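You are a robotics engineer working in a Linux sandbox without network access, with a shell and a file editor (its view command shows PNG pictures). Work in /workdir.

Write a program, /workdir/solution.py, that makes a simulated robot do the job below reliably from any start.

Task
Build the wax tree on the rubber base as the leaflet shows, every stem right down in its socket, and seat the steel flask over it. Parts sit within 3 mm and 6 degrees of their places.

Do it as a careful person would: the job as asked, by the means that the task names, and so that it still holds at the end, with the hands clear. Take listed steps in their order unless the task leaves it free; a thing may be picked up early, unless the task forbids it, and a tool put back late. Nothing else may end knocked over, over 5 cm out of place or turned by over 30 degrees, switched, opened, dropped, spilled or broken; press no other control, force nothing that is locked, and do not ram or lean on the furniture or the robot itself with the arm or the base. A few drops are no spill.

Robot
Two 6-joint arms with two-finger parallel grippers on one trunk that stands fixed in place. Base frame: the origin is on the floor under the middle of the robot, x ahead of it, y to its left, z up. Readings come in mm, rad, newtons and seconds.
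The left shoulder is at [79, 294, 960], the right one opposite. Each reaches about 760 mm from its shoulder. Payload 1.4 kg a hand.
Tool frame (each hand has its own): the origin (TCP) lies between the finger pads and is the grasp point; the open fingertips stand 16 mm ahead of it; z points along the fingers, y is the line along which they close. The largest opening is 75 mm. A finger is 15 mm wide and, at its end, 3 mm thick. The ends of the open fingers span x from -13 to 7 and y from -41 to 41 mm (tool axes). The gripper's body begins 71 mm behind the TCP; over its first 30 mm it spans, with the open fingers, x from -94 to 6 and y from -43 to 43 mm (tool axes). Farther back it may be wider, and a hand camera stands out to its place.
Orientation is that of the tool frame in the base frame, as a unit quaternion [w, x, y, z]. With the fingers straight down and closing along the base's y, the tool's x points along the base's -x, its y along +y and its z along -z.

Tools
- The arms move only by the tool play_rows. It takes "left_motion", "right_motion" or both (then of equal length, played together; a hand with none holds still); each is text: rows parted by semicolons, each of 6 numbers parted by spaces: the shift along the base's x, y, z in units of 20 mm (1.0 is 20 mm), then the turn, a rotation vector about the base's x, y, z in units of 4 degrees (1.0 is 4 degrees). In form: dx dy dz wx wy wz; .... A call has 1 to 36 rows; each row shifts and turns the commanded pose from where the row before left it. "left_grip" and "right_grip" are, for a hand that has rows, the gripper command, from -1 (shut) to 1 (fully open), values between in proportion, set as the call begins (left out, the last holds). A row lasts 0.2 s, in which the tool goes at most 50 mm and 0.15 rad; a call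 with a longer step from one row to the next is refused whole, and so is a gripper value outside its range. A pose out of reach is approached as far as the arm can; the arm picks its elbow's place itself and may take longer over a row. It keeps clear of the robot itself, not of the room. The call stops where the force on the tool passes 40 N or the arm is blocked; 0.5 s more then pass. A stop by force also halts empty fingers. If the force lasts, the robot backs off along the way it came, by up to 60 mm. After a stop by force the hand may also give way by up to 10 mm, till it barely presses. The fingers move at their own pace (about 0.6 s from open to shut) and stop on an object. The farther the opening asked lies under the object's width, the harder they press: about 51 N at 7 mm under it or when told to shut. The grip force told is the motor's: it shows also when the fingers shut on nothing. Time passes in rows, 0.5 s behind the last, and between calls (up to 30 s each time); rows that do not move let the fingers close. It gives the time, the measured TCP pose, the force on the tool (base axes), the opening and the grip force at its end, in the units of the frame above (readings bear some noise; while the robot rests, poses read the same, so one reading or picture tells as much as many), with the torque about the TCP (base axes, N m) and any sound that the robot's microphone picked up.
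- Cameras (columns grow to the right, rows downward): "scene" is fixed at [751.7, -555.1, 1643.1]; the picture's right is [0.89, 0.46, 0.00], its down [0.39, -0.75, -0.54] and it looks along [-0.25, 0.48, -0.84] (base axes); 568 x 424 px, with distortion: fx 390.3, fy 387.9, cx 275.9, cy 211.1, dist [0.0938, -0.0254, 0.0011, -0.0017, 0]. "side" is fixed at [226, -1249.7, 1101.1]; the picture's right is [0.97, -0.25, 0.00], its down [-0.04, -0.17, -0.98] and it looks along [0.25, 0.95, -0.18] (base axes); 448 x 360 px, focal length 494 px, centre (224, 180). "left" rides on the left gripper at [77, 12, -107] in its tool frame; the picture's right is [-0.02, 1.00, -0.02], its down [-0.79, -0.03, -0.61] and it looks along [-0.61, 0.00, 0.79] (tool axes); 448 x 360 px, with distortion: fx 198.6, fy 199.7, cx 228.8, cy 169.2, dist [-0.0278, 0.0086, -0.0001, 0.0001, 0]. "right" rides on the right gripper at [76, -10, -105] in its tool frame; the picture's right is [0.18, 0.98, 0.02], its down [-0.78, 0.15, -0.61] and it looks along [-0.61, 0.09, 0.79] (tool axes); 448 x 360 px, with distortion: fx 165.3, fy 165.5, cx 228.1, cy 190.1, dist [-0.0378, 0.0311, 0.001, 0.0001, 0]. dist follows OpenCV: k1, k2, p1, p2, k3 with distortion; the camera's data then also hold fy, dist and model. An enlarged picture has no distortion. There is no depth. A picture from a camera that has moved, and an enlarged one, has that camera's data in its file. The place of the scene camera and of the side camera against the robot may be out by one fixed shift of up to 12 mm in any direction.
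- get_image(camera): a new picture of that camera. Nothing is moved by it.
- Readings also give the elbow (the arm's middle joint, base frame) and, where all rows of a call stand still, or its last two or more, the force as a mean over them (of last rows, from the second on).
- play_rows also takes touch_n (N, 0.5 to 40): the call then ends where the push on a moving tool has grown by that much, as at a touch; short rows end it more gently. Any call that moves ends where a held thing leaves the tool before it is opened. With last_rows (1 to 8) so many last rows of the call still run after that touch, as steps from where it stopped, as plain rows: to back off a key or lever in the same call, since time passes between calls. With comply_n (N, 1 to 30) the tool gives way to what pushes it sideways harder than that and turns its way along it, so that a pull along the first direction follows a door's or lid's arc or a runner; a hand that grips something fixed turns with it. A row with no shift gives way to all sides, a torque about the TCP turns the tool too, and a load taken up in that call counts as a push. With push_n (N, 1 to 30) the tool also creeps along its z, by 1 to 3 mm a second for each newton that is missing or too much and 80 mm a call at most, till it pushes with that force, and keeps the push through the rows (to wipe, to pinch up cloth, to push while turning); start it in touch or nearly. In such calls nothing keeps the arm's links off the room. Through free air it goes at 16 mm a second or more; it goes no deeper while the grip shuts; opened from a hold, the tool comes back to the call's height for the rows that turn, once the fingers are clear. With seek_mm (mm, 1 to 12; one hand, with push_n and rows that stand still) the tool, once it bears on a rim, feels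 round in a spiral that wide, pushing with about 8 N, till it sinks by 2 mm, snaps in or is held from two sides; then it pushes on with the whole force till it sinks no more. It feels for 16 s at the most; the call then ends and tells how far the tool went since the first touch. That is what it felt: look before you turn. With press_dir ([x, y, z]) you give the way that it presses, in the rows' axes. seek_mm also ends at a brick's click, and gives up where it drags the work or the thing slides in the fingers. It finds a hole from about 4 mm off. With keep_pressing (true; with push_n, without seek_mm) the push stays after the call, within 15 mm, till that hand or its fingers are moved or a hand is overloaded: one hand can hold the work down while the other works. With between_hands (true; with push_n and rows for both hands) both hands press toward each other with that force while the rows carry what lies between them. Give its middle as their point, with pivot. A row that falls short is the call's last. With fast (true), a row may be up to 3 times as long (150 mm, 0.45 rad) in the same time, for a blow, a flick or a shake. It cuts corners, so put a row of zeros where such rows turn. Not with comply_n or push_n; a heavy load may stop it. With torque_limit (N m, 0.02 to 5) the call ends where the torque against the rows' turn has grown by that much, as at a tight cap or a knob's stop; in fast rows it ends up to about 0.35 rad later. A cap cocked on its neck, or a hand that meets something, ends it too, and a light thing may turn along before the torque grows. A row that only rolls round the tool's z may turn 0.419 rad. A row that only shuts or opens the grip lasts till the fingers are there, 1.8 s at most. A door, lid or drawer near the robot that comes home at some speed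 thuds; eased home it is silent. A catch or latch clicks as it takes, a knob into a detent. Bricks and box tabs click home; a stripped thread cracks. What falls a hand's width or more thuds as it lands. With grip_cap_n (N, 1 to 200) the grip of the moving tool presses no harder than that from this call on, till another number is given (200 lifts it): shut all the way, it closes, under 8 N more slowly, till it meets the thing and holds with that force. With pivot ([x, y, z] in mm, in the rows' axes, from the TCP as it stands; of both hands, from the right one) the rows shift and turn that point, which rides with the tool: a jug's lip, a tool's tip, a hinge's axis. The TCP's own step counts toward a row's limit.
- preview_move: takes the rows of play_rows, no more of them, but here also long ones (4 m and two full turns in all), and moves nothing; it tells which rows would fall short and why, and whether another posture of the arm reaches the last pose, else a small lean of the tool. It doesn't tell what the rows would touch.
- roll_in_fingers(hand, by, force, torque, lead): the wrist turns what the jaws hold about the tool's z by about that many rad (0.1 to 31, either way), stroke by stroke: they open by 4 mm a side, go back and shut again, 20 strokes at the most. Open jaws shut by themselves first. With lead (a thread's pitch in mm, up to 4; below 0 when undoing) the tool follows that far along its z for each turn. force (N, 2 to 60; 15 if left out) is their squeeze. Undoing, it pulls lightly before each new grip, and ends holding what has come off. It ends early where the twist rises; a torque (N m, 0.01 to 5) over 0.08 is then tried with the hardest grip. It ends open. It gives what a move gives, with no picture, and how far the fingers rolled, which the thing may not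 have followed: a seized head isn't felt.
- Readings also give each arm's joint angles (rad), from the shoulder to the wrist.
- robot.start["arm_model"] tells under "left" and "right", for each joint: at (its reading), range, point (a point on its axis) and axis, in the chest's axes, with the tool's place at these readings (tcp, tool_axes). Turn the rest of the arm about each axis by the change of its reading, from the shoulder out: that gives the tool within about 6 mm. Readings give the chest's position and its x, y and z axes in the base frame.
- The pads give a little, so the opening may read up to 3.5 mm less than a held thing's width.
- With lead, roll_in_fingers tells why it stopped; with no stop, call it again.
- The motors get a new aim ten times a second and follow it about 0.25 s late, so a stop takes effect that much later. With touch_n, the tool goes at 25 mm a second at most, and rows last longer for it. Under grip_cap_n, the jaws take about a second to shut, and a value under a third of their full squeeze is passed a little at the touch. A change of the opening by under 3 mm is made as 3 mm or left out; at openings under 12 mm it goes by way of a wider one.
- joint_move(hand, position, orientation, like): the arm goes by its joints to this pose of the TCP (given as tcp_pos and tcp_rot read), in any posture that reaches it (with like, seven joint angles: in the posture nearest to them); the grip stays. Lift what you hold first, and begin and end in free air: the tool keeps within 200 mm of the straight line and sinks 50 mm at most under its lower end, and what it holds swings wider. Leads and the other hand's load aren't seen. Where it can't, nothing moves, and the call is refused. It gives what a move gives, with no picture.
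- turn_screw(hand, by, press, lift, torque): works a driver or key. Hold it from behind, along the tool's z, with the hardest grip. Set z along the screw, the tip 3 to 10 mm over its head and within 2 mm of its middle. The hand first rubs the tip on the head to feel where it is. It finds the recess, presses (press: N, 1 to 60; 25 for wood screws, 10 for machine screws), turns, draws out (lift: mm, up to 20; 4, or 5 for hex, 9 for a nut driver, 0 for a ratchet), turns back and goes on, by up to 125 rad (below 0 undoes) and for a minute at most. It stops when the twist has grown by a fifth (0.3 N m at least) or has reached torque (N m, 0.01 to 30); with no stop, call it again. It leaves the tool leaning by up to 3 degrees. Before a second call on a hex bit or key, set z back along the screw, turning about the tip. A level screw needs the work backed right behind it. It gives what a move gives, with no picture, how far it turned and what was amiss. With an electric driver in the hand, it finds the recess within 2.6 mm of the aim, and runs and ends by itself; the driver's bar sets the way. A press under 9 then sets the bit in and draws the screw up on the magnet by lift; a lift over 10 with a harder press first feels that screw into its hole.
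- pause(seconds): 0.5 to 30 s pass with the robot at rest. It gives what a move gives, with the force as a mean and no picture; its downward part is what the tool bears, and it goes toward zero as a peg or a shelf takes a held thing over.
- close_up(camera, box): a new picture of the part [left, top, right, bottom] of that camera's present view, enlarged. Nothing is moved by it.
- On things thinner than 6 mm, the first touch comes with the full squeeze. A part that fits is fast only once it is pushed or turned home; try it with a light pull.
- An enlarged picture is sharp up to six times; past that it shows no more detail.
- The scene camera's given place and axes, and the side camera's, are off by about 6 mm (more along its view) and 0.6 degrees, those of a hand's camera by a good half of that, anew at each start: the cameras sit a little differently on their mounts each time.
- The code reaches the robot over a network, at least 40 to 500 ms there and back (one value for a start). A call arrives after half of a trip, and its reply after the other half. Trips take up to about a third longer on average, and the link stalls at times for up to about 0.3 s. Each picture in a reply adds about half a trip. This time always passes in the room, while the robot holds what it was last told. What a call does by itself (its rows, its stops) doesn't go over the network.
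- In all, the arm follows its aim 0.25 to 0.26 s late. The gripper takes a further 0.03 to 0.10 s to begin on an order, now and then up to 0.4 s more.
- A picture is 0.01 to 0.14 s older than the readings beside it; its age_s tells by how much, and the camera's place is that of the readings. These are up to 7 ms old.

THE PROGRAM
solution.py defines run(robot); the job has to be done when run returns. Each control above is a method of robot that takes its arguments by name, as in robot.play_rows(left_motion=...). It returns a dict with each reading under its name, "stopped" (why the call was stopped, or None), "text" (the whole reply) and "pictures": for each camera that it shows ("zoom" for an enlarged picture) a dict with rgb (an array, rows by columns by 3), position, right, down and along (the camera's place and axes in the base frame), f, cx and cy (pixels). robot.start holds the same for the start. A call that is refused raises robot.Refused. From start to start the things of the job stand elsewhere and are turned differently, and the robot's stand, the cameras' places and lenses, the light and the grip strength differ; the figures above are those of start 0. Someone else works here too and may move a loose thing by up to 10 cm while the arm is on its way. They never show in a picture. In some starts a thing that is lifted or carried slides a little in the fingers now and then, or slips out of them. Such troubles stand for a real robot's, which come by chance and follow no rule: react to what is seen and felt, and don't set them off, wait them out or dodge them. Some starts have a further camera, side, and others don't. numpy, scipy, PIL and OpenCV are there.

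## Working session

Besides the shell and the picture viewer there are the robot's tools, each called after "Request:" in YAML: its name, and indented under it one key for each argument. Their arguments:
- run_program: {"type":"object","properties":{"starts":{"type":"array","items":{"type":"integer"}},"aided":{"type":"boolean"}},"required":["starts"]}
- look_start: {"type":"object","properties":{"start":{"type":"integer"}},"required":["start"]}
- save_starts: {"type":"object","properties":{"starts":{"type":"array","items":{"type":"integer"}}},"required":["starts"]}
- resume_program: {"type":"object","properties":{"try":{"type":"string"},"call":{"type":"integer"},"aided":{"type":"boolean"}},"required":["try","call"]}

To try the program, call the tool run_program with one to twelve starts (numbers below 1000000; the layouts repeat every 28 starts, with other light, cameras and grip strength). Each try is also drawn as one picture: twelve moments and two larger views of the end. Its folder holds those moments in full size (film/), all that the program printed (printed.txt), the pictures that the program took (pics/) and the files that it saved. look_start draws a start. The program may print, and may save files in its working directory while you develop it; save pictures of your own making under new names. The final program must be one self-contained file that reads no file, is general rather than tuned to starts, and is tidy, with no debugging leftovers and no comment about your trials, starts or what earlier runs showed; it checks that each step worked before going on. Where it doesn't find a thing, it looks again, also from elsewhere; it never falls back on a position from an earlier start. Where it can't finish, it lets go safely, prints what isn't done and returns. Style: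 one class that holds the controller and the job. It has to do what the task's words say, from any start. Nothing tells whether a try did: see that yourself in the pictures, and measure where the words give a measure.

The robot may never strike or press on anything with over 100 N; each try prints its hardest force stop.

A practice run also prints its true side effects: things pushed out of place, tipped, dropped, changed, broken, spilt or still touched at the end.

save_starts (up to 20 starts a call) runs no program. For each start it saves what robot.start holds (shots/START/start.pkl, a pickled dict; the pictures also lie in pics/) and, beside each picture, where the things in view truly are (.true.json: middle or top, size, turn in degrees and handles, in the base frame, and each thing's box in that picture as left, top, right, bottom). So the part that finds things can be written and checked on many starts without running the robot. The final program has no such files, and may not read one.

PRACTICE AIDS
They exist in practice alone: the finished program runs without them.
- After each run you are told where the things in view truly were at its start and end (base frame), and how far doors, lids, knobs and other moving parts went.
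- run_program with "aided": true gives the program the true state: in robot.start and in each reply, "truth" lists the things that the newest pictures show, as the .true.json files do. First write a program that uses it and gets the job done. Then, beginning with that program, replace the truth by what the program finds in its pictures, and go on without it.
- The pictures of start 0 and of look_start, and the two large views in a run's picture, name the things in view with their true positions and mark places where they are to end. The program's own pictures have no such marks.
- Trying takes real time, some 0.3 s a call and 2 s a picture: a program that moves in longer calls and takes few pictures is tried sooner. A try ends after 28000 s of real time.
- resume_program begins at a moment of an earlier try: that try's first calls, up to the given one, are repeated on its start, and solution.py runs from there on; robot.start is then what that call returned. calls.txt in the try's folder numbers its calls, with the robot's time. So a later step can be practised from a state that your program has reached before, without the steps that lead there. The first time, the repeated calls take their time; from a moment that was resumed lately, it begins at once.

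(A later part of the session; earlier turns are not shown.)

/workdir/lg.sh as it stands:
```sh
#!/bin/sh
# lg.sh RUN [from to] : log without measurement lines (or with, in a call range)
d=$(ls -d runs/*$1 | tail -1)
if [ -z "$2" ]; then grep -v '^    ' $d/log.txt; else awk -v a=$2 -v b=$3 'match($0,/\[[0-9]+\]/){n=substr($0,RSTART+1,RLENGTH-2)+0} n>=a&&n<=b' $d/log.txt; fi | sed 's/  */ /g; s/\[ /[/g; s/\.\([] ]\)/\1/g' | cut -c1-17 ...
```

```bash
cd /workdir && cat src/g_move.py; ./lg.sh 038_start70 1040 1190 | head -80
```

```text
    # ------------------------------------------------------------ keeping clear

    def body(self, arm):
        return bulk(arm, arm.q, 0, arm.width)

    def is_laden(self, arm):
        """Whether an arm carries something that makes it sag and has to stay upright."""
        return bool(arm.load) and arm.load.kind in (BASE, FLASK)

    def obstacles(self, *but):
        """Points on all that stands on the bench, part by part."""
        return [self.surface(thing) for thing in self.known(*but, *[arm.load for arm in self.arms])]

    def headroom(self, points):
        """Height of points over the bench and the holders."""
        tops = self.clutter[cells(points)]
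        return points[..., 2] - self.bench.T[2, 3] - np.where(tops < LEVELS[2], tops, RACK_HEIGHT)

    def dip(self, points, radii=0):
        """How deep each set of points reaches into room where something might stand. Few things are tall, so it counts less high up."""
        height = points[..., 2] - self.bench.T[2, 3]
        return ((self.clutter[cells(points)] + radii - height) * np.minimum(np.exp(1 - height / 90), 1)).max(-1, initial=0)

    def clearance(self, body, obstacles, rival=None):
        """For each posture of an arm: its distance from what is known, and how deep it dips into what is not."""
        hand = hand_studs(body)
        room = np.minimum((self.headroom(hand) + GRAZE).min(1), (self.headroom(body.balls) - body.radii).min(1) - 3)
        room = np.minimum(room, trunk_distance(body))
        if rival:
            room = np.minimum(room, arms_distance(body, rival))
            obstacles = obstacles + list(hand_studs(rival))
        for points in obstacles:
            middle = points.mean(0)
            near = hand_distance(body, [middle])[:, 0] < np.linalg.norm(points - middle, axis=1).max() + np.where(room > 0, 30, -np.inf)
            room[near] = np.minimum(room[near], hand_distance(body, points, near).min(1))
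        if obstacles:
            room = np.minimum(room, arm_distance(body, np.vstack(obstacles)) - 5)
        return room, np.maximum(self.dip(hand[:, GRAZE == 0]), self.dip(body.balls, body.radii))

    def route(self, arm, q, rival=None):
        """A clear path to a posture, or None. If no plain way is clear, ways that swerve at random are tried."""
        obstacles, best = self.obstacles(), (np.inf, None)
        nearest = KDTree(np.vstack(obstacles + (list(hand_studs(rival)) if rival else []) + [np.zeros(3)]))
        for swerve, height, drawn_in in itertools.product(np.linspace(0, 0.3, 1 if self.is_laden(arm) else 10), (0, 70, 120, 180, 250, 330), (0, 90, 250)):
            if drawn_in and best[0] < 25 or swerve and best[0] < np.inf:
                continue
            vias = [raised(arm, end + self.random.normal(0, swerve, 6), self.bench.T[2, 3] + height, drawn_in) for end in (arm.goal, q)]
            path = eased_path(arm, [arm.goal, *vias, q], TRAVEL_PACE)
            body = bulk(arm, path, arm.width, arm.width)
            room, dip = self.clearance(body, obstacles, rival)
            low = apply(body.T @ arm.load.T, arm.load.kind.studs) if arm.load else apply(body.T, [16 * Z])
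            if arm.load:
                room = np.minimum(room, np.minimum(nearest.query(low, distance_upper_bound=60)[0] - (18 if self.is_laden(arm) else 4), self.headroom(low)).min(1))
            dip = np.maximum(dip, self.dip(low))
            cost = 0.1 * len(path) + np.sum(np.maximum(1 - room / 28, 0) ** 2) * 8 + dip.sum() / 15
            if room[-1] < -1.5 and not height + drawn_in + swerve: log("  END", room[-1].round(1), self.clearance(body, [])[0][-1].round(1), self.clearance(body, obstacles)[0][-1].round(1), rival and arms_distance(body, rival)[-1].round(1))  # DEV
            if room.min() > min(8, room[0] - 1.5, max(room[-1], -14 * self.is_laden(arm)) - 1.5) and cost < best[0]:
                best = cost, path
        return best[1]

    # ------------------------------------------------------------ moving

    def play(self, arm, aims, **options):
        """Sends postures as rows. The robot rounds each row, so the sum of what was sent is kept."""
        rows = []
        for T in tool_at(arm, np.array(aims)):
            distance, angle = gap(arm.sent, T)
            for left in range(int(max(distance / 48, angle / 0.145)) + 1, 0, -1):
                step, spin = np.round((T[:3, 3] - arm.sent[:3, 3]) / left, 1), np.round(rotvec(T @ inverse(arm.sent)) / left, 3)
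                arm.sent = pose((turn(spin) @ arm.sent)[:3, :3], arm.sent[:3, 3] + step)
                rows.append(" ".join(f"{value:.6f}" for value in np.r_[step / 20, spin / (4 * DEG)]))
        for first in range(0, len(rows), 36):
            reply = self.robot.play_rows(**{f"{arm.name}_motion": ";".join(rows[first:first + 36])}, **options)
            self.take_readings(reply)
            self.reply = reply  # DEV
            reason = reply["stopped"] or next((value for key, value in reply.items() if "out of reach" in key), None)
            if reason:
                self.start_afresh(arm, reply)
                raise RuntimeError(f"the {arm.name} arm was stopped: {reason}")

    def start_afresh(self, arm, reply):
        """After a stop it is unknown how far the command had got, so it is set to where the arm is."""
        arm.sent = tool_pose(reply, arm.name)
        with contextlib.suppress(self.robot.Refused):
            self.take_readings(self.robot.joint_move(hand=arm.name, position=reply[f"{arm.name}_tcp_pos"], orientation=reply[f"{arm.name}_tcp_rot"],
                                                     like=reply[f"{arm.name}_joint angles"]))
        self.relax(arm)

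    def relax(self, arm):
        """Makes the place where an arm has come to rest its goal, so that it presses on nothing."""
        arm.goal, arm.trim, arm.lead = arm.q, arm.read - arm.q, np.zeros(6)

    def follow(self, arm, postures, **options):
        """Moves through postures, one a row, leading each joint by as much as its friction holds it back."""
        if overreach(arm, np.array(postures)) > max(0.07, overreach(arm, arm.goal) + 0.03):
            raise RuntimeError(f"the {arm.name} arm does not reach that far")
        aims = []
        for q in postures:
            arm.lead, arm.goal = np.clip(arm.lead + 4 * (q - arm.goal), -arm.friction, arm.friction), q
            aims.append(np.clip(q + arm.lead + arm.trim, arm.ends[0] + 0.015, arm.ends[1] - 0.015))
        self.play(arm, aims + aims[-1:], **options)

    def slide(self, arm, T, pace=4.0):
        self.follow(arm, straight_path(arm, tool_at(arm, arm.goal), T, pace))

    def wiggle(self, arm, about, radius, twist):
        """Spirals the tool out and in again round the z of a frame, twisting to and fro about it."""
        T, share = tool_at(arm, arm.goal), np.linspace(0, 1, 30)
        waves = np.sin(np.pi * share) ** 0.5 * np.array([np.cos(8 * np.pi * share), np.sin(8 * np.pi * share), np.sin(6 * np.pi * share)])
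        self.follow(arm, [joints(arm, nudge(about, np.r_[radius * x, radius * y, 0, 0, 0, twist * z]) @ inverse(about) @ T) for x, y, z in waves.T])

    def set_opening(self, arm, width):
        self.follow(arm, [arm.goal], **{f"{arm.name}_grip": float(np.clip(width / 37.5 - 1, -1, 1))})

    def measure_friction(self, arm):
        """Comes to one posture from both sides: half the difference is what each joint's friction holds back."""
        centre, stops = arm.goal, []
        for side in (1, -1, 1, -1):
            self.follow(arm, [centre + side * share * np.array([0.05, -0.05, 0.06, -0.06, -0.06, 0.06]) for share in (0.5, 1, 1, *np.linspace(1, 0, 8))])
            stops.append(side * arm.read)
        arm.friction = np.abs(np.mean(stops, axis=0))

    def take_post(self, arm, focus, across, distance=190, rival=None, groups=(), scenery=()):
        """Moves a hand, clear of the other arm, to where its camera has a good view of a point.

        Each group of points should show among the scenery, best when seen along across: a direction, or the axes of a plane.
        """
        q, eye = np.vstack([arm.goal, arm.lookouts.q]), np.concatenate([[self.world(arm.camera)], arm.lookouts.eye])
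        seen = apply(inverse(eye), focus + 30 * np.vstack([np.eye(3), -np.eye(3)]))
        own = [prop(shape, pose()) for shape in (fingers(arm.width), fingers(0), PALM_SHAPE)] + [prop(thing.kind.shape, thing.T) for thing in self.carried_by(arm)]
        own = np.vstack([apply(inverse(arm.mount) @ item.T, item.shape.points)[item.shape.faces] for item in own])
        sees = in_view(arm.camera.lens, seen, 0.03).all(1)
        sees[sees] = (first_hits(own, seen[sees].reshape(-1, 3)).reshape(-1, 6) == 0).all(1)
        sight = eye[:, :3, 3] - focus
        cost = np.abs(np.linalg.norm(sight, axis=1) - distance) / 130 + 12 * ~sees + 0.5 * np.abs(q - arm.goal) @ [1, 1, 0.6, 0.3, 0.3, 0.2]
        cost += 4 * (1 - np.linalg.norm(unit(sight) @ np.atleast_2d(across).T, axis=1))
        cost = self.vary(cost)
        cost[0] -= 1
        shortlist = np.r_[np.argsort(cost)[:250], np.argsort(cost)[250::40]]
        room, dip = self.clearance(bulk(arm, q[shortlist], 0, 75), self.obstacles(), rival or self.body(arm.other))
        shortlist, cost = shortlist[room > 25], (cost[shortlist] + dip / 1.5 + 30 / np.maximum(room, 1))[room > 25]
        for points in groups:
            framed = in_view(arm.camera.lens, apply(inverse(eye[shortlist]), points), 0.05).mean(1)
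            cost += 5 * (2 - framed - visible_share(points, eye[shortlist, :3, 3], scenery))
        for index in shortlist[np.argsort(cost)[:6]]:
            if index == 0:
                return
            path = self.route(arm, q[index], self.body(arm.other))
            if path is not None:
                arm.trim = -arm.errors[0]
                return self.follow(arm, path)
        raise RuntimeError(f"the {arm.name} arm finds no way to make room")

TROUBLE [1044] no hand could take the wide band
 ck [1044]
SEARCH wide band
 [1045] left base q0.92 n488 s0/0 m5 [-3.3 6.8 0.8 0.3 0.6 -0.1]
 [1046] left solita q0.78 n142 s0/0 m4 [-3.6 -1.5 0.1 0.2 -0.1 0.5]
 [1047] left solita q0.94 n190 s0/0 m2* [-0.2 0.9 1.5 -3.4 1.5 -0.7]
 bearings left 3 3
 [1050] left finger q0.96 n128 s26/26 m0 [-3.1 -0.5 -0.3 -0.1 0.8 0.1]
 [1050] identify left wide band [410 189 740] 0.96 True
TROUBLE [1050] a wide band was missing
 ck [1050]
costs [20] [20]
PICK wide band [397 193 762] left 7.9 [-0.8 0 -0.6 10 0 11 ] pitch 74
 turn 4.04 0 4.04 1.81
 [1057] left wide b q0.95 n135 s30/30 m1 [-2.6 -1.5 -2.5 0 0 -0.5]
 [1058] right wide b q0.90 n143 s20/20 m2 [3.9 2.8 7.1 0.7 -0.6 0.1]
 dock [1058] 0 [-5.3 1.8 -36.7] [-1 -1 -0] F [0 0 1]
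 [1060] left wide b q0.96 n164 s36/36 m1 [-1.6 0.9 -0.7 -0.3 0.1 -0.1]
 [1061] right wide b q0.94 n96 s18/18 m0 [0.1 0.1 0 -0.1 0.1 0.1]
 dock [1061] 0.0 [-1.4 -2.3 -0.8] [-0 -0 0] F [1 -2 2]
 [1063] left wide b q0.97 n179 s38/38 m0 [-2.8 0.2 0.2 0 -0 -0.1]
 [1064] right wide b q0.90 n87 s18/18 m0 [0.1 0.2 -0.1 -0.1 0 0 ]
 dock [1064] 0.0 [0.4 -1.6 0.3] [-0 0 0] F [-0 -1 2]
 closed 7.6 39.7
 [1067] left wide b q0.84 n190 s43/43 m4 [-1.9 -0.4 -1.1 -2.4 1.2 1 ]
 [1068] right wide b q0.88 n95 s20/20 m1 [0.6 -0.8 -0.3 -0.1 -1.1 0.1]
 in hand [-0.7 -0.2 -0.4 -0.8 0.7 2.4]
 ck [1068]
 direct 13.6 passing 37.6 relay inf
INSERT wide band left [0.39 -0.42 0.82]
 [1072] left hub q0.93 n209 s0/0 m4 [-2.3 -3.5 4.5 -0.9 0.2 -0.1]
 [1072] left wide b q0.85 n58 s0/0 m0 [0.4 0 -0.1 0 -0 0 ]
 [1073] right hub q0.82 n224 s0/0 m1 [0.4 2 2 0.5 0 -0.3]
 [1073] right wide b q0.85 n107 s22/22 m2 [-0.5 2.1 -1.7 0.1 0.6 0.3]
 fit [1073] [-3.6 1.1 29.9] [-0.2 0.7 0.4] F [0 -1 1] lag [1.3 0.7 -2 ]
 [1075] left hub q0.79 n259 s0/0 m3 [0.2 -1.5 1.3 -0.3 0.2 1 ]
 [1075] left wide b - NO 
 [1076] right hub q0.81 n273 s0/0 m5 [0.9 -0.1 -0.2 0.2 0.2 0.5]
 [1076] right wide b q0.96 n93 s4/4 m0 [0.1 0.4 -0.1 -0 -0.1 0 ]
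 fit [1076] [0.2 0.3 2.2] [0.9 0.5 -1.1] F [1 -2 -0] lag [4.8 0.3 5.5]
 [1078] left hub q0.84 n301 s0/0 m0 [0 0.2 0.5 -0.2 0 0.5]
 [1078] left wide b - NO 
 [1079] right hub q0.86 n273 s0/0 m0 [0.7 0.3 -0.2 0.1 0.1 0.2]
 [1079] right wide b q0.96 n92 s3/3 m0 [-0.1 0.3 -0.1 0.1 -0.1 0.1]
 fit [1079] [0.2 0.2 2.2] [1.1 0.6 -1.4] F [2 -2 0] lag [4.7 0.4 5.4]
 [1081] left hub q0.95 n274 s0/0 m5 [0.7 -0.4 0.1 2 -0.3 0.5]
 [1081] left wide b - NO 
 [1082] right hub q0.77 n272 s0/0 m2 [0.5 1.2 -0 0.2 0.1 -0.2]
 [1082] right wide b q0.98 n91 s0/0 m1 [-0.7 -0.1 0.4 -0.1 0.2 0.1]
 fit [1082] [0.1 0.1 0.1] [-0 -2.5 -0.4] F [-1 0 2] lag [-2.1 0.1 -0.9]
 [1086] left hub q0.87 n276 s0/0 m1 [-0.4 -0.7 1.6 -0.5 0.1 0.7]
 [1086] left wide b - NO 
 [1087] right hub q0.80 n257 s0/0 m1 [1.4 0.7 0 0 -0.2 0.1]
 [1087] right wide b q0.97 n189 s0/0 m3 [2.8 1.4 -0.7 -0.8 8.5 1.1]
 fit [1087] [-0.3 0.1 0.1] [-0.4 6 -0.3] F [1 0 -0] lag [-0.5 0.7 2.1]
 ck [1087]
 turn 17.2 0 17.2 6.36
 [1093] right base q0.92 n508 s0/0 m1 [0.9 2.3 -0.7 0.1 -0.2 0.4]
 [1093] right sprue q0.87 n124 s0/0 m1 [-0 -0 0 0.1 -0.3 0.3]
 [1093] right hub q0.76 n61 s0/0 m1 [-0.4 0 0.3 -0 0 0.1]
 [1093] right signet q0.75 n97 s0/0 m3 [-0.1 0.6 0.3 -0.6 0.1 0.2]
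 [1093] right signet q0.77 n48 s0/0 m1** [-0.6 -0.2 2 -0 0.1 -0 ]
 [1093] right signet q0.82 n75 s0/0 m0* [-0.4 -0.8 0.8 1.8 -1.6 -0.1]
 [1093] right signet q0.83 n20 s0/0 m1 [0.2 -0.4 -0.7 0.5 -0 0.1]
 [1093] right hub q0.78 n166 s0/0 m2 [-0.1 -0.1 1.5 0.5 0.2 1.5]
 [1093] right wide b q0.91 n65 s0/0 m1 [-0.8 -0.4 2.1 0 -0.1 -0 ]
 [1093] right wide b q0.89 n48 s0/0 m1 [0.9 -0.3 -0.4 0.2 0 -0.1]
 [1093] right wide b q0.91 n78 s0/0 m0 [0.1 0.2 -0.4 -0.6 -0 0.4]
 [1093] right wide b q0.63 n71 s0/0 m0** [0.6 -0.6 0.8 0.1 0.1 -0 ]
 [1095] left hub q0.82 n202 s0/0 m3 [-4.1 2.5 2.8 0.5 0.5 -0.9]
 [1095] left wide b q0.84 n65 s0/0 m1 [-1.8 -0.3 1.6 0.1 -0 0.1]
 [1095] left wide b q0.85 n72 s0/0 m2 [-1.1 -0 1.1 0.2 -0.2 0 ]
 [1095] left wide b q0.91 n73 s0/0 m1 [0.1 -0.1 -0.2 0.1 -0 0.5]
 [1095] left wide b q0.87 n74 s0/0 m6 [2.4 0.4 3.4 0.5 0.2 -0 ]
 [1097] right hub q0.77 n279 s0/0 m1* [2.4 -3.6 -0.1 -0.5 0 -0.4]
 [1097] right wide b q0.79 n166 s1/1 m0 [0.3 0.5 0.8 0.1 0.2 0 ]
 [1097] right wide b q0.85 n53 s0/0 m3 [2.6 2 1.1 -0.1 -0.1 0.3]
 [1097] right wide b q0.82 n150 s1/1 m1 [-0.1 0.9 -0.6 0.5 0.2 0 ]
 [1097] right wide b q0.96 n97 s0/0 m4 [-1.3 0.9 0.1 0.2 -0.2 -0.2]
 tree wide band 2.0 0.0 [-0.1 -0.3 -0.2 -0.1 4.9 -0.4]
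```

```bash
cd /workdir && ./lg.sh 038_start70 | awk '/ck \[1097\]/{p=1} p' | head -60; ./lg.sh 038_start70 | grep -n "^site\|SET base\|INSERT hub\|PICK hub" | head -12
```

```text
 ck [1097]
costs [44] [44]
PICK hub [309 -134 750] right 22.0 [-1 0 0.3 31 -0 4.6] pitch 79
 turn 3.54 0 3.54 0.57
 dock [1105] 0 [0.4 0.1 -34.7] [-0 1 -1] F [1 -0 0]
 dock [1108] 9.0 [-0 -1.7 0.3] [0 -0 -0] F [1 -0 1]
 dock [1111] 0 [-0.7 -0.9 -0.8] [-0 -0 -0] F [1 -1 1]
 closed 22.0 8.5
 in hand [-0.6 -0.2 -0.7 0 -0.4 -1.4]
 ck [1115]
 direct inf passing inf relay inf
ASIDE hub 1.2742853132012892
 ck [1122]
SEARCH hub
 bearings left False 0
TROUBLE [1126] a hub was missing
 ck [1126]
costs [45] [45]
PICK hub [452 -79 746] right 22.0 [-1 0 0.3 31.2 0 5.3] pitch 81
 turn 3.59 0 3.59 0.57
 dock [1134] 0 [-4.1 -0.1 -35.1] [-1 -0 -1] F [-4 -2 1]
 dock [1137] 9.0 [2.4 1.1 3 ] [-0 1 0] F [2 0 0]
 dock [1140] 9.0 [1.1 -0.2 1.4] [0 0 -0] F [0 1 1]
 dock [1143] 0 [1.3 -0.3 -0.3] [0 0 -0] F [-0 -1 1]
 closed 21.9 9.6
 in hand [2.5 -0.3 1.7 0.3 0.2 0.5]
 ck [1147]
 direct inf passing inf relay inf
ASIDE hub 1.430859012145266
 ck [1154]
SEARCH hub
 bearings left False 0
TROUBLE [1159] a hub was missing
 ck [1159]
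costs [46] [46]
PICK hub [444 -78 747] right 22.0 [-0.9 -0 0.3 30.8 0 3.8] pitch 79
 turn 3.3 0 3.3 0.48
 dock [1166] 0 [-0.1 3.3 -34.1] [-1 1 -1] F [0 0 1]
 dock [1169] 9.0 [-0 -0.7 1.2] [-0 0 0] F [0 -0 1]
 dock [1172] 0 [-0.3 -0.3 -1 ] [-0 0 0] F [1 -1 2]
 closed 21.9 9.2
 in hand [0.5 -0.3 0.3 0.4 -0 -0.2]
 ck [1176]
 direct inf passing inf relay inf
ASIDE hub 1.3172830943746923
 ck [1182]
SEARCH hub
 bearings left 1 1
TROUBLE [1189] a hub was missing
 ck [1189]
costs [46] [46]
PICK hub [470 -43 750] right 22.0 [-0.9 0 0.5 28 0 -1.9] pitch 66
 turn 3.49 0 3.49 0.59
 dock [1199] 0 [-2.4 -5.9 -36.7] [-0 1 -1] F [2 1 1]
 dock [1202] 9.0 [1.1 0.4 -0.9] [0 -0 0] F [1 0 1]
 dock [1205] 0 [0.7 -0.3 -0.3] [0 -0 0] F [0 -0 1]
 closed 21.9 12.0
 in hand [2.8 -0.4 2.2 -0.9 -0.3 -0.6]
 ck [1209]
 direct inf passing inf relay inf
14:site [2 14] [419 5] 61 48 [345 -20]
23:SET base [345 -20 733.52] right
50:PICK hub [434 -160 751] left 16.1 [-0.6 0 -0.8 19 0 30.4] pitch 50
75:PICK hub [257 -166 752] left 16.1 [-0.6 0 -0.8 19 -0 30.4] pitch 50
84:INSERT hub left [0 -0.01 1 ]
249:PICK hub [503 -114 752] left 16.1 [-0.8 0 -0.6 22.4 -0 27 ] pitch 40
260:INSERT hub left [0.01 -0 1 ]
381:PICK hub [309 -134 750] right 22.0 [-1 0 0.3 31 -0 4.6] pitch 79
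397:PICK hub [452 -79 746] right 22.0 [-1 0 0.3 31.2 0 5.3] pitch 81
414:PICK hub [444 -78 747] right 22.0 [-0.9 -0 0.3 30.8 0 3.8] pitch 79
430:PICK hub [470 -43 750] right 22.0 [-0.9 0 0.5 28 0 -1.9] pitch 66
446:PICK hub [453 -82 750] right 22.0 [-0.9 0 0.4 29.5 0 0.9] pitch 72
```

```bash
cd /workdir && cat dev/fake.py dev/why2.py dev/why3.py; cat src/e_belief.py
```

```text
# offline builder with ideal perception, from surveyed states
exec(open('/workdir/dev/lib.py').read())
import glob,traceback
def log(*a):
    if VERB: print(*a,flush=True)
VERB=0
exec(compile(''.join(open(f).read() for f in sorted(glob.glob('/workdir/src/[e-y]_*.py'))),'cls','exec'))
def thaw(d,cls=WaxTreeBuilder):
    S,W=pickle.load(open(d+'/state.pkl','rb')); st=pickle.load(open(d+'/tape.pkl','rb'))[0]
    b=cls(Record(start=st,n=0,Refused=KeyError)); b.doubt=S['doubt']
    for f,s in zip(b.frames,S['frames']):
        for k,v in s.items(): setattr(f,k,(None if v is None else b.frames[v]) if k=='parent' else f.kind.rests[1 if f.kind is SPRUE else v] if k=='rest' else v if v.ndim else v.item())
    for a in b.arms: b.refresh(a)
    b.surveyed=True
    for t in b.things: t.sure, t.witness = t.found, np.zeros(3)
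    for name,rgb,f,c,T,_ in W:
        cam=Record(parent=b.bench,T=T,slot=slice(0,6),motion=np.eye(6))
        b.chart(Record(image=cv2.GaussianBlur(cv2.resize(rgb,None,fx=2,fy=2).astype(np.float32),(0,0),.7),f=f,centre=c,size=2*np.array(rgb.shape[1::-1]),camera=cam))
    return b
def mapim(b):
    im=cv2.applyColorMap((255*np.sqrt(b.clutter/360)).astype(np.uint8),cv2.COLORMAP_JET); im[b.bare>0]=140; im[b.bare>1]=210; im=cv2.resize(im,None,fx=2,fy=2,interpolation=0)
    for t in b.known():
        i,j=cells(b.surface(t)); im[2*i,2*j]={'red':(0,0,255),'green':(0,120,0)}.get(t.kind.colour,(0,0,0))
    return im[::-1,::-1][20:,40:-40].copy()
class Fake(WaxTreeBuilder):
    reply={'left_gripper_force':0,'right_gripper_force':0}
    def play(s,arm,aims,**k):
        s.robot.n+=1; s.rows=getattr(s,'rows',0)+len(aims); arm.errors*=0; arm.trim=np.zeros(6); arm.read=np.array(arm.goal); s.refresh(arm)
        if leeway(arm,arm.goal)<-.03: log('LIMIT',arm.name,arm.goal)
        g=k.get(arm.name+'_grip')
        if g is not None: arm.width=(g+1)*37.5 if g>-1 else s.closing
    def look(s,cam,things): s.robot.n+=1; return np.ones(len(things),bool)
    def grasp(s,arm,thing,grip): s.closing=grip.width; super().grasp(arm,thing,grip)
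    def check_turn(s,t): pass
    def scan(s,c): pass
    def get_bearings(s,c,n): pass
    def draw(s,t,arm,hook,pull):
        s.search=lambda k:0; super().draw(t,arm,hook,pull); del s.search; t.found=t.sure=True; t.T=t.T@turn(.8*Z) if t.rest.holder else shift(pull)@t.T
    def is_stuck(s,a): return False
    def read_hole(s,c): return True
    def find_in_hand(s,a): return True
    def checkpoint(s):
        if s.failures>6: raise KeyError('gave up')
    def note_arrival(s,*a): pass
    def note_fit(s,*a): pass
    def slide(s,arm,T,pace=4): super().slide(arm,T,pace)
_d=open('/workdir/dev/debug.py').read(); exec(_d[_d.index('import io, zlib'):_d.index('LOG = open')])
def restore(run,n=None,cls=None):
    d=sorted(glob.glob(f'/workdir/runs/*{run}'))[-1]; N=sorted(int(f[:-4]) for f in os.listdir(d+'/ck')); n=min(k for k in N if k) if n is None else max(k for k in N if k<=n)
    b=(cls or Fake)(Record(start=pickle.load(open(d+'/tape.pkl','rb'))[0],n=n,Refused=KeyError)); load_state(b,open(f'{d}/ck/{n}.pkl','rb').read()); return b
exec(open('/workdir/dev/fake.py').read())
b=restore(sys.argv[1],int(sys.argv[2]))
for t in b.known():
    if not t.kind.name.startswith(sys.argv[3]) or t.seated: continue
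    a=b.arms_for(t)[0]; k=t.kind; T=b.world(t); print(T[:3,3].round(),np.linalg.norm((T[:3,3]-a.foot)[:2]).round())
    tools=(T@k.twins[:,None]@k.grips.T).reshape(-1,4,4); R=lambda v:np.resize(v,len(tools)); own=R(own_costs(k))
    oroom=R(hand_distance(open_hand(k.grips.T,k.grips.width+9,k.grips.opening-9),studs(k.shape,k.shape.radius/12)).min(1))
    st=joints(a,np.array([tools,tools@shift(-STANDOFF*Z),shift(30*Z)@tools])); lw=leeway(a,st); I=np.flatnonzero((lw[0]>-.05)&(tools[:,2,2]<-.2))
    if not len(I): continue
    C=np.array([b.clearance(bulk(a,q[I],R(k.grips.width)[I],R(k.grips.width+k.grips.opening)[I]),b.obstacles(t)) for q in st])
    for n in np.argsort(-np.minimum(C[:,0].min(0),oroom[I]))[:7]:
        i=I[n]; print(' p',round(np.arcsin(-tools[i,2,2])/DEG),st[0,i].round(2),'lw',lw[:,i].round(2),'w',R(k.grips.width)[i],'own',oroom[i].round(1),'room',C[:,0,n].round(),'dip',C[:,1,n].round())
exec(open('/workdir/dev/fake.py').read())
b=restore(sys.argv[1],int(sys.argv[2]))
for s in b.open_seats():
  k=s.kind; T=b.world(s); print('seat',T[:3,3].round(),T[:3,2].round(2))
  for a in b.arms:
    tools=(T@k.twins[:,None]@k.grips.T).reshape(-1,4,4); R=lambda v:np.resize(v,len(tools)); own=R(own_costs(k))
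    st=joints(a,np.array([tools,tools@shift(-STANDOFF*Z),shift((s.clear+22)*T[:3,2])@tools])); lw=leeway(a,st); I=np.flatnonzero((lw.min(0)>.02)&~R(k.grips.rough)&np.isfinite(own))
    print(' ',a.name,len(I),'best cost',(b.fitting_costs(a,s).ravel()+own).min().round(1))
    if not len(I): continue
    B=[bulk(a,q[I],R(k.grips.width)[I],R(k.grips.width)[I]+OPEN_TO_LEAVE) for q in st]
    C=np.array([b.clearance(x,b.obstacles()) for x in B]); C0=np.array([b.clearance(x,[])[0] for x in B]); tr=np.array([trunk_distance(x) for x in B])
    for n in np.argsort(-C[:,0].min(0))[:2]:
        i=I[n]; w=C[:,0,n].argmin(); o=min(b.known(),key=lambda t:b.clearance(B[w],[b.surface(t)])[0][n])
        print('    p',round(np.arcsin(-tools[i,2,2])/DEG),st[0,i].round(2),'lw',lw[:,i].round(2),'room',C[:,0,n].round(),'bare',C0[:,n].round(),'trunk',tr[:,n].round(),'dip',C[:,1,n].round(),o.kind.name)
# ---------------------------------------------------------------- the robot at work

class WaxTreeBuilder:
    """Builds the wax tree. One Kalman filter holds where the cameras, the hands and all parts are."""

    def __init__(self, robot):
        self.robot, self.frames, self.doubt = robot, [], np.zeros((0, 0))
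        self.random = np.random.default_rng(0)
        self.bench = self.add_frame(Record(), None, shift(BENCH_HEIGHT * Z), spread((0, 0, 30), (0.05, 0.05, 0)))
        self.arms = [self.add_arm(name) for name in ("left", "right")]
        self.arms[0].other, self.arms[1].other = self.arms[::-1]
        self.fixed_cameras = [self.add_camera(name, None, camera_pose(picture), spread(10, 0.6))
                              for name, picture in sorted(robot.start["pictures"].items()) if name in ("scene", "side")]
        self.things = [self.add_frame(Record(kind=kind, found=False, sure=False, checked=False, handled=False, seat=None, seated=False, refits=0),
                                      self.bench, pose(), spread(0, 0)) for kind in PARTS]
        self.base = self.things[0]
        self.mistakes = []  # what looked like a part from one side only
        self.snags = []  # where a hand's camera was when the hand failed to get at a part
        self.bare = np.zeros(BENCH_GRID.shape[:2], int)  # how many pictures showed the bench there
        self.clutter = self.unseen = np.full(self.bare.shape, LEVELS[-1])  # how tall an unknown thing there might be
        self.doubted, self.surveyed, self.troubled, self.failures = [], False, False, 0
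        self.take_readings(robot.start)

    # ------------------------------------------------------------ what is where

    def add_frame(self, frame, parent, T, doubt):
        frame.parent, frame.T, frame.motion = parent, T, np.eye(6)
        frame.slot = slice(len(self.doubt), len(self.doubt) + len(doubt))
        self.doubt = block_diag(self.doubt, doubt)
        self.frames.append(frame)
        return frame

    def add_camera(self, name, parent, T, doubt):
        return self.add_frame(Record(name=name, lens=lens_of(self.robot.start["pictures"][name])), parent, T, doubt)

    def add_arm(self, name):
        """An arm's joints differ from their readings by a slowly changing offset and by their play."""
        arm = describe_arm(name, self.robot.start)
        arm.sent = tool_pose(self.robot.start, name)
        arm.read = arm.goal = arm.home = joints(arm, arm.sent)
        arm.errors, arm.trim, arm.lead, arm.friction = np.zeros((2, 6)), np.zeros(6), np.zeros(6), np.zeros(6)
        arm.load = arm.way_out = None
        self.add_frame(arm, None, arm.sent, np.diag(np.r_[JOINT_OFFSET, JOINT_PLAY] ** 2))
        arm.camera = self.add_camera(name, arm, arm.mount, spread(3, 0.4))
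        arm.lookouts = lookouts(arm, self.random)
        return arm

    def take_readings(self, reply):
        for arm in self.arms:
            read = joints(arm, tool_pose(reply, arm.name))
            moved = np.abs(read - arm.read)
            kept = np.r_[np.ones(6), np.full(6, np.exp(-moved.max() / 0.02))]
            arm.errors *= kept.reshape(2, 6)
            self.fade(arm, kept, np.diag(np.r_[JOINT_DRIFT ** 2 * moved.max(), JOINT_PLAY ** 2 * (1 - kept[6:] ** 2)]))
            arm.read, arm.width, arm.force = read, reply[f"{arm.name}_gripper_width"], np.array(reply[f"{arm.name}_ft_force"])
            self.refresh(arm)

    def refresh(self, arm):
        arm.q, arm.limits = arm.read + arm.errors.sum(0), arm.ends + arm.errors[0]
        arm.limits[0, 2] = max(arm.limits[0, 2], arm.ends[0, 2])
        arm.T, arm.motion = tool_at(arm, arm.q), np.tile(tool_motion(arm, arm.q), 2)

    def world(self, frame):
        return frame.T if frame.parent is None else self.world(frame.parent) @ frame.T

    def sensitivity(self, frame):
        """How a frame is nudged by each entry of the filter's state."""
        J = np.zeros((6, len(self.doubt)))
        J[:, frame.slot] = frame.motion
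        return J if frame.parent is None else J + adjoint(inverse(frame.T)) @ self.sensitivity(frame.parent)

    def relation(self, frame, to):
        T = inverse(self.world(to)) @ self.world(frame)
        return T, self.sensitivity(frame) - adjoint(inverse(T)) @ self.sensitivity(to)

    def loosen(self, frame, doubt):
        self.doubt[frame.slot, frame.slot] += doubt

    def attach(self, thing, parent):
        """From now on a thing moves with another frame."""
        thing.T, J = self.relation(thing, parent)
        thing.parent = parent
        self.doubt[thing.slot] = J @ self.doubt
        self.doubt[:, thing.slot] = self.doubt @ J.T

    def relabel(self, thing, T):
        """Turns the frame of a thing that has nothing attached to it."""
        thing.T = thing.T @ T
        self.doubt[thing.slot] = adjoint(inverse(T)) @ self.doubt[thing.slot]
        self.doubt[:, thing.slot] = self.doubt[:, thing.slot] @ adjoint(inverse(T)).T

    def fade(self, frame, kept, doubt):
        """Keeps only a share of what is known of a frame's small errors, and makes up for that with fresh doubt."""
        self.doubt[frame.slot] *= kept[:, None]
        self.doubt[:, frame.slot] *= kept
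        self.loosen(frame, doubt)

    def unsettle(self, thing, amount=1.0):
        """Allows for a thing, and all that carries it, having been moved by a touch."""
        if thing.parent is self.bench:
            loose = thing.rest.wobble >= 1
            self.loosen(thing, amount ** 2 * spread((0.8, 0.8, 0.1 * loose), (0.6 * loose, 0.6 * loose, 40 / thing.kind.shape.radius), thing.T))
        elif thing.parent in self.arms:
            lever = adjoint(inverse(thing.T) @ shift(8 * Z))
            self.loosen(thing, amount ** 2 * lever @ spread((0.4, 0.15, 0.4), (0.6, 1.5, 0.6)) @ lever.T)
        elif thing.seated and thing.kind.play is not None:
            kept, place = np.exp(-amount ** 2 / 4), min(thing.seat.T @ thing.kind.twins, key=lambda T: gap(T, thing.T)[1])
            thing.T = nudge(place, kept * difference(place, thing.T))
            self.fade(thing, np.full(6, kept), (1 - kept ** 2) * thing.kind.play)
        else:
            lever = adjoint(shift(thing.kind.tip + 4 * Z))
            self.loosen(thing, amount ** 2 * lever @ spread((0.2, 0.2, 0.5), (1.5, 2.5, 1.2) if thing.kind in TIERS else 0.5) @ lever.T)
        if thing.parent in self.things:
            self.unsettle(thing.parent, amount)

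    def assume(self, thing, parent, T, doubt):
        """Forgets where a thing was and starts from a guess."""
        thing.parent, thing.T = parent, T
        self.doubt[thing.slot] = self.doubt[:, thing.slot] = 0
        self.loosen(thing, doubt)

    def learn(self, J, noise, info, pull):
        """Takes a measured pose, in information form, into the filter. J is its sensitivity."""
        cross = self.doubt @ J.T
        gain = cross @ np.linalg.inv(np.eye(6) + info @ (J @ cross + noise))
        change = gain @ pull
        self.doubt -= gain @ info @ cross.T
        self.doubt = (self.doubt + self.doubt.T) / 2
        for frame in self.frames:
            if hasattr(frame, "errors"):
                frame.errors += change[frame.slot].reshape(2, 6)
                self.refresh(frame)
            else:
                frame.T = nudge(frame.T, change[frame.slot])

    def belief(self):
        return self.doubt.copy(), [frame.T for frame in self.frames], [arm.errors.copy() for arm in self.arms], [thing.sure for thing in self.things]

    def return_to(self, belief):
        self.doubt = belief[0].copy()
        for frames, key, values in zip((self.frames, self.arms, self.things), ("T", "errors", "sure"), belief[1:]):
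            for frame, value in zip(frames, values):
                setattr(frame, key, copy.copy(value))
        for arm in self.arms:
            self.refresh(arm)

    def lose(self, thing):
        if thing.found and not thing.sure:
            self.mistakes.append(Record(kind=thing.kind, witness=thing.witness, place=self.middle(thing)))
        thing.found = thing.sure = thing.checked = thing.seated = False
        thing.seat = None
        for arm in self.arms:
            arm.load = None if arm.load is thing else arm.load

    def surface(self, thing):
        return apply(self.world(thing), thing.kind.studs)

    def middle(self, thing):
        return apply(self.world(thing), thing.kind.shape.middle)

    def carried_by(self, frame):
        """The parts that sit on a frame, and those that sit on them."""
        return [part for thing in self.known() if thing.parent is frame for part in [thing] + self.carried_by(thing)]

    def is_in_rack(self, thing):
        return thing.parent is self.bench and thing.rest.holder == RACK_HEIGHT

    def known(self, *but):
        return [thing for thing in self.things if thing.found and thing not in but]
```

```bash
cd /workdir && export OMP_NUM_THREADS=1 OPENBLAS_NUM_THREADS=1; python3 dev/why3.py 038_start70 1097; cat src/d_arm.py | sed -n '1,400p' | grep -n "def \|^[A-Z_]* =" | head -70; ./lg.sh 038_start70 | sed -n '1,50p'
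```

```text
seat [342. -22. 826.] [0. 0. 1.]
  left 54 best cost 4.9
    p 70 [-1.08 -0.78  1.05  1.4   0.33  1.28] lw [0.4  0.27 0.2 ] room [ 3. 19. 58.] bare [55. 47. 58.] trunk [55. 47. 58.] dip [0. 0. 0.] sprue
    p 80 [-0.88 -0.91  1.14  1.33 -0.18  1.5 ] lw [0.46 0.34 0.24] room [ 3. 24. 97.] bare [86. 94. 97.] trunk [86. 94. 97.] dip [0. 0. 0.] sprue
  right 55 best cost 4.9
    p 50 [ 1.14 -0.73  1.14  1.46 -0.64 -1.09] lw [0.35 0.2  0.16] room [ 3. 24. 43.] bare [38. 28. 43.] trunk [38. 28. 43.] dip [0. 0. 0.] sprue
    p 60 [ 0.47 -0.84  1.26  1.33  0.5   1.23] lw [0.48 0.34 0.28] room [  3.  19. 141.] bare [114. 144. 141.] trunk [141. 153. 141.] dip [0. 0. 0.] sprue
4:AXES = np.array([Z, Y, Y, Y, Z, X])
5:JOINT_OFFSET = np.array([0.012, 0.015, 0.015, 0.03, 0.03, 0.05])  # how far the joints may be from their readings
6:JOINT_DRIFT = np.array([0.002, 0.006, 0.006, 0.006, 0.006, 0.006])  # how much that changes over a radian of travel
7:JOINT_PLAY = np.array([0.003, 0.0015, 0.0015, 0.004, 0.005, 0.006])  # how much of it is new after each move
8:BALL = mesh(lathe([(0.5, -0.9), (1, -0.35), (1, 0.35), (0.5, 0.9)], 7))
9:PALM = np.array([(-94, -43, -101), (6, 43, -71)])
10:PALM_SHAPE = mesh(cuboid(*PALM))
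11:PALM_STUDS = studs(PALM_SHAPE, 22)
12:FINGER_STUDS = np.vstack([points[(points[:, 2] > low) & (points[:, 2] <= high)] for points, low, high in
14:FINE_STUDS = studs(fingers(20), 3)[studs(fingers(20), 3)[:, 2] > -35]
15:GRAZE = np.interp(np.r_[FINGER_STUDS[:, 2], PALM_STUDS[:, 2]], (-40, 5), (0, 4))  # fingertips may come nearer to the bench
16:TRAVEL_PACE = 32.0
17:STANDOFF = 35.0
18:OPEN_TO_LEAVE = 13.0
19:PASSING_COST = 7.0  # of passing a part from hand to hand
20:RELAY_COST = 38.0  # of setting it down and fetching it anew
21:RUN_UP = np.array([0.012, 0.014, 0.014, 0.02, 0.02, 0.02])  # travel after which a joint has forgotten how it stood
22:DETOURS = np.random.default_rng(0).normal(0, RUN_UP, (3000, 6))
25:def describe_arm(name, start):
51:def tool_pose(reply, name):
55:def camera_pose(picture):
60:def links(arm, q):
70:def tool_at(arm, q):
74:def tool_motion(arm, q):
82:def bend(arm, out, up, pitch):
91:def joints(arm, T):
103:def leeway(arm, q):
108:def overreach(arm, q):
113:def bulk(arm, q, narrow, wide):
122:def hand_studs(body):
128:def box_distance(dx, dy, dz):
133:def hand_distance(body, points, which=slice(None)):
142:def open_hand(T, width, opening):
148:def own_costs(kind):
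155:def fingertips(place, yaw, pitch, roll):
160:def touches(tools, costs, hover, press):
165:def hooks(kind):
175:PRODS = touches([fingertips([x, -9, 0], *angles) for x in (-10, 10) for angles in itertools.product((60, 90, 120), (25, 40, 55, 75), range(-90, 91, 45))],
179:def passing_costs(giver, kind, held, width, opening):
200:def passing_table(giver, kind, k):
204:def onward_costs(arm, kind, taking, fitting):
213:def arm_distance(body, points):
218:def arms_distance(body, rival):
227:def trunk_distance(body):
235:def lookouts(arm, random):
244:def raised(arm, q, height, drawn_in):
254:def run_up_for(arm, T, way):
262:def eased_path(arm, stops, pace):
273:def straight_path(arm, A, B, pace):
282:BENCH_HEIGHT = 740.0  # where the search for the bench's top begins
283:HANDY_PLACE = 380 * X  # where both arms work with ease
284:EASY_REACH = 590.0
285:CELL = 5.0
286:LEVELS = np.r_[0, RACK_HEIGHT, 40:361:20]  # heights at which the room over the bench is charted
287:BENCH_GRID = np.stack(np.meshgrid(np.arange(100, 1000, CELL), np.arange(-750, 750, CELL), [0.0], indexing="ij"), axis=-1)[:, :, 0]
290:def cells(points):
296:def beyond_front_edge(bare):
 ck [0]
 bearings scene False 0
 bearings left 5 5
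 bearings right 5 5
 bearings scene 5 5
 bearings left 5 5
 bearings right 5 5
 bearings left 5 5
 bearings right 5 5
missing [] unsure []
 ck [99]
 hole 0.5061242407517157 5.723605111519343
 ck [101]
site [2 14] [419 5] 61 48 [345 -20]
costs [4] [4]
PICK base [419 5 741] right 5.5 [-0 0 -1 1 53.2 25.5] pitch 90
 dock [106] 0 [-3.2 -1 -35.4] [0 -0 0] F [-0 -1 1]
 dock [109] 0.0 [-3.6 -0.7 1.9] [0 0 0] F [0 -1 1]
 closed 6.1 49.6
 in hand [-0.7 -0.3 2.6 0.1 0.4 -4.6]
 ck [114]
 direct 1.5 passing inf relay inf
SET base [345 -20 733.52] right
 bearings right 2 2
 bearings left 2 2
 ck [129]
costs [3] [3]
PICK sprue [558 -171 804] right 9.9 [-0.5 0 -0.9 33 0 63.6] pitch 60
 turn 3.73 4 3.8 3.64
 dock [137] 0 [1.8 2.3 -37.4] [-1 -1 -0] F [-4 -2 -1]
 dock [140] 0.0 [-0.2 -2 0.1] [-1 -1 -1] F [0 0 2]
 dock [143] 0.0 [0.4 -0.3 0.3] [-0 0 -1] F [-2 -1 1]
 closed 9.3 22.5
 in hand [1.9 -0 0.9 1.2 1.8 2.1]
 ck [147]
 direct 1.1 passing inf relay inf
INSERT sprue right [-0 -0 1]
 fit [151] [1.6 2.6 40.5] [0.2 -0.1 -0.7] F [-1 -0 1] lag [0.7 1.4 -3.2]
 fit [154] [-0.9 0.1 16.1] [0.1 0.3 -0.2] F [-1 1 1] lag [0.7 -0.8 1.7]
 fit [157] [0.4 -1.3 18 ] [-0.3 0.2 -0.2] F [-0 0 -0] lag [-0.9 0.7 0.3]
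 fit [160] [-1.5 -0.1 17.1] [0.2 -0 -0.1] F [0 0 0] lag [0.1 -1.6 0.8]
 fit [163] [0.4 -0.9 18.1] [0 0.1 0.1] F [-1 0 1] lag [-0.9 0.6 0.3]
 fit [166] [-0 -0.2 18 ] [0.2 0.1 -0.1] F [0 0 1] lag [-0.4 0.1 0.2]
 fit [169] [-0.1 -0.3 13.9] [-0 -0 -0] F [-1 -1 5] lag [-1.9 -0.1 -2.9]
 fit [173] [0.3 0.2 10.3] [0.2 -0.1 0.3] F [-0 2 1] lag [-0.4 0.1 -0.1]
 fit [176] [0.1 -0.1 -0.5] [0 -0.2 -0.4] F [-0 0 1] lag [-1.1 -0.1 -1.2]
 fit [181] [0.1 -0.4 0 ] [-0.1 -0.3 -0.1] F [1 2 -0] lag [2.1 -0.3 1.1]
 ck [181]
costs [7 7 7] [7]
PICK hub [434 -160 751] left 16.1 [-0.6 0 -0.8 19 0 30.4] pitch 50
```

```bash
cd /workdir && ./lg.sh 038_start70 | awk '/ck \[8[0-9][0-9]\]/{p=1} p' | grep -v "fit \[\|dock \[" | head -70; grep -n "identify.*hub" runs/038_start70/log.txt | head -5; ls runs/038_start70 runs/038_start70/film | head -40
```

```text
 closed 15.8 9.2
 in hand [-0.1 0.1 -0.6 0.4 -0 -0.1]
 ck [823]
 direct 5.1 passing inf relay inf
INSERT hub left [0.01 -0 1 ]
 ck [854]
costs [4 4 4 4] [4 4 4 14]
PICK wide band [500 204 761] left 7.9 [-0.2 0 -1 5 0 14 ] pitch 80
 turn 3.57 0 3.57 1.1
 closed 7.8 21.9
 in hand [-0.2 0.3 -0.5 -0.6 -1 0.5]
 ck [874]
 direct 1.9 passing inf relay inf
INSERT wide band left [0.44 0.36 0.82]
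 ck [898]
costs [4 4 4] [4 4 14]
PICK wide band [448 159 761] left 7.9 [-0.2 0 -1 5 0 14 ] pitch 80
 turn 3.69 0 3.69 1.0
 closed 7.8 40.5
 in hand [1.6 0.2 1.9 -0.4 -0.5 -0.1]
 ck [915]
 direct 2.1 passing inf relay inf
INSERT wide band left [-0.41 -0.39 0.82]
[917] !! ["left joints allow a turn about the tool's z of: [1.745, -2.269]", 'stopped in row 8 (left hand): the held thing left the tool; the commanded pose is now the me
TROUBLE [918] the left arm was stopped: stopped in row 8 (left hand): the held thing left the tool; the commanded pose is now the measured one
 ck [918]
SEARCH wide band
 bearings left 5 5
costs [6 16 6] [6 6 14]
PICK wide band [499 248 761] left 7.9 [-0.2 0 -1 2.5 0 13 ] pitch 79
 turn 3.56 0 3.56 0.58
 closed 7.8 40.0
 in hand [1.9 0.2 0.9 0.4 -1.4 0 ]
 ck [952]
 direct 3.4 passing inf relay inf
INSERT wide band left [-0.41 -0.39 0.82]
 ck [977]
costs [40 5] [5 14]
PICK wide band [500 160 761] left 7.9 [-0 0 -1 -0 0 15] pitch 90
 turn 3.8 11 3.84 1.09
 closed 7.8 40.2
 in hand [0.7 -0.3 0.3 -1.2 1.2 1.4]
 ck [996]
 direct 1.6 passing inf relay inf
INSERT wide band left [-0.38 0.42 0.82]
 ck [1030]
costs [1000] [1000]
INSPECT wide band
 bearings right False 0
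TROUBLE [1044] no hand could take the wide band
 ck [1044]
SEARCH wide band
 bearings left 3 3
TROUBLE [1050] a wide band was missing
 ck [1050]
costs [20] [20]
PICK wide band [397 193 762] left 7.9 [-0.8 0 -0.6 10 0 11 ] pitch 74
 turn 4.04 0 4.04 1.81
 closed 7.6 39.7
 in hand [-0.7 -0.2 -0.4 -0.8 0.7 2.4]
 ck [1068]
 direct 13.6 passing 37.6 relay inf
INSERT wide band left [0.39 -0.42 0.82]
 ck [1087]
 turn 17.2 0 17.2 6.36
 tree wide band 2.0 0.0 [-0.1 -0.3 -0.2 -0.1 4.9 -0.4]
 tree wide band 2.0 0.0 [-0.5 -0.6 0.4 -1.9 6.2 -0.2]
 tree wide band 2.0 0.0 [-0.5 0.1 0 -0.7 6 0.5]
 tree wide band 2.0 0.0 [0 0.3 0.3 0.5 -4.9 0.4]
 ck [1097]
31:    [17] identify scene hub [566. -55. 759.] 0.34 False
32:    [20] identify scene hub [289. 544. 759.] 0.19 False
34:    [22] identify scene hub [ 271. -162.  759.] 0.96 True
36:    [23] identify scene hub [ 517. -111.  759.] 0.96 True
38:    [24] identify scene hub [ 443. -141.  759.] 1.0 True
runs/038_start70:
arr.pkl
calls.txt
cases.pkl
ck
film
film.pkl
film.png
log.txt
meas.pkl
pics
printed.txt
solution.py
tape.pkl

runs/038_start70/film:
00_0s.png
01_45s.png
02_116s.png
03_179s.png
04_287s.png
05_450s.png
06_697s.png
07_908s.png
08_1122s.png
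09_1323s.png
10_1630s.png
11_1999s.png
```

```bash
cd /workdir && grep -n "hub" runs/038_start70/log.txt | grep "identify\|PICK\|TROUBLE\|MISTAKE\|SEARCH" | head -24 | sed 's/  */ /g'; ./lg.sh 038_start70 181 235 | cut -c1-130 | head -70
```

```text
31: [17] identify scene hub [566. -55. 759.] 0.34 False
32: [20] identify scene hub [289. 544. 759.] 0.19 False
34: [22] identify scene hub [ 271. -162. 759.] 0.96 True
36: [23] identify scene hub [ 517. -111. 759.] 0.96 True
38: [24] identify scene hub [ 443. -141. 759.] 1.0 True
206:PICK hub [ 434. -160. 751.] left 16.1 [-0.6 0. -0.8 19. 0. 30.4] pitch 50
237:TROUBLE [216] the hub is not where it was
239:SEARCH hub
244: [231] identify right hub [699. -67. 752.] 0.16 False
245: [235] identify right hub [ 389. -116. 752.] 0.3 False
252: [252] identify scene hub [197. 613. 752.] None False
253: [253] identify scene hub [249. 585. 752.] None False
254: [254] identify scene hub [279. 542. 752.] 0.16 False
255: [257] identify scene hub [847. 430. 752.] 0.14 False
256: [258] identify scene hub [751. 394. 752.] 0.19 False
257: [259] identify scene hub [775. 387. 752.] 0.19 False
258: [260] identify scene hub [840. 267. 752.] 0.2 False
259: [261] identify scene hub [763. 151. 752.] 0.2 False
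260: [262] identify scene hub [788. 134. 752.] 0.1 False
261: [266] identify scene hub [686. -52. 752.] 0.13 False
268: [275] identify side hub [272. 524. 752.] None False
269: [278] identify side hub [719. -21. 752.] 0.22 False
276: [294] identify left hub [ 723. -106. 751.] 0.17 False
283: [304] identify right hub [723. -75. 752.] 0.21 False
 [181] left base q0.79 n569 s0/0 m0 [-0.1 -0.8 -0.1 0 0 0.2]
 [181] left sprue q0.97 n226 s0/0 m1 [0.2 -0.4 0.6 -0.9 0 0.8]
 fit [181] [0.1 -0.4 0 ] [-0.1 -0.3 -0.1] F [1 2 -0] lag [2.1 -0.3 1.1]
 ck [181]
costs [7 7 7] [7]
PICK hub [434 -160 751] left 16.1 [-0.6 0 -0.8 19 0 30.4] pitch 50
 turn 3.68 0 3.68 1.12
 [188] left hub q0.92 n459 s0/0 m1 [-1.2 -1.6 0.9 0.1 -0.3 0 ]
 [189] right hub q0.94 n521 s0/0 m2 [-1 -3.5 -4.2 -0.8 0.2 -0.4]
 dock [189] 0 [-3.8 2.7 -39.3] [-0 -0 0] F [0 0 1]
 [191] left hub q0.86 n410 s0/0 m2 [0.2 2.1 -0 0.1 -0.3 0.3]
 [192] right hub q0.54 n304 s0/0 m0 NO [-0.1 0 -0.6 -0.1 -0.1 -0.1]
 dock [192] 0.0 [1.3 -3 -0.6] [0 -0 0] F [-2 3 1]
 [194] left hub q0.85 n429 s0/0 m4 [-1.2 2.1 0.5 0 -0.2 0.4]
 [195] right hub q0.45 n248 s0/0 m1 NO [-0.4 1.5 -1.5 -0.1 -0.1 0.3]
 dock [195] 0.0 [-4.5 -5.5 -1.8] [1 -1 0] F [-1 0 0]
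 [197] left hub q0.84 n439 s0/0 m34 [-2.2 8.8 0.8 0.1 -0.1 0.2]
 [198] right hub q0.49 n245 s0/0 m21 NO [-1.5 7.9 -1.4 -0.1 -0.1 0.9]
 dock [198] 0.0 [2.8 -7.7 -3.2] [0 -0 -0] F [-1 1 0]
 [200] left hub q0.83 n459 s0/0 m8* [-7.2 3.9 1.8 -0.2 -0.1 9.3]
 [201] right hub q0.46 n104 s0/0 m5 NO [-1.5 4.9 -1.2 0 0 0.7]
 dock [201] 0.0 [0.5 -1.3 4.2] [6 1 7] F [-2 3 0]
 [203] left hub q0.86 n415 s0/0 m6 [-3.6 4.1 1.5 0.2 -0.2 0.1]
 [204] right hub - NO 
 dock [204] 0.0 [-3 -0.9 0.1] [-0 0 -1] F [-2 3 1]
 [206] left hub q0.81 n441 s0/0 m6* [-6.5 3.8 2.1 -0.2 -0 -8.9]
 [207] right hub q0.40 n51 s0/0 m2 NO [-2.9 1.7 0.3 0 0 1.2]
 dock [207] 0.0 [-1.5 -2.2 1 ] [-6 0 -7] F [-2 3 1]
 [209] left hub q0.82 n454 s0/0 m6* [-9.4 1.5 1.9 -0.1 -0.1 -8.6]
 [210] right hub q0.43 n108 s0/0 m3 NO [-5.3 1.2 0.9 -0 0 1.1]
 dock [210] 0.0 [-4.5 1.3 2.5] [-6 -0 -6] F [-3 3 1]
 [212] left hub q0.84 n453 s0/0 m5* [-8.1 2.5 2.2 -0.1 -0.2 -9.8]
 [213] right hub q0.60 n312 s0/0 m4** [-5.7 1.9 -0.7 0 -0.1 0.8]
 dock [213] 0.0 [-3.4 -2.2 6.3] [-6 0 -7] F [-2 2 1]
 [215] left hub q0.22 n165 s0/0 m14 NO [3.1 -0.4 8.2 -0.6 -1 -3.5]
 [216] right hub q0.35 n206 s0/0 m18 NO [-1.6 1.6 9.5 -0 -0.2 -5.2]
TROUBLE [216] the hub is not where it was
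 ck [216]
SEARCH hub
 [218] left hub q0.88 n444 s0/0 m6 [-2.7 -4.3 0.9 -0.3 -0.3 0.1]
 bearings left 1 1
 [226] right hub q0.93 n414 s0/0 m1 [-0.1 0.8 -1.5 0.1 0 0.1]
 bearings right 1 1
 [231] identify right hub [699 -67 752] 0.16 False
 [235] identify right hub [389 -116 752] 0.3 False
```

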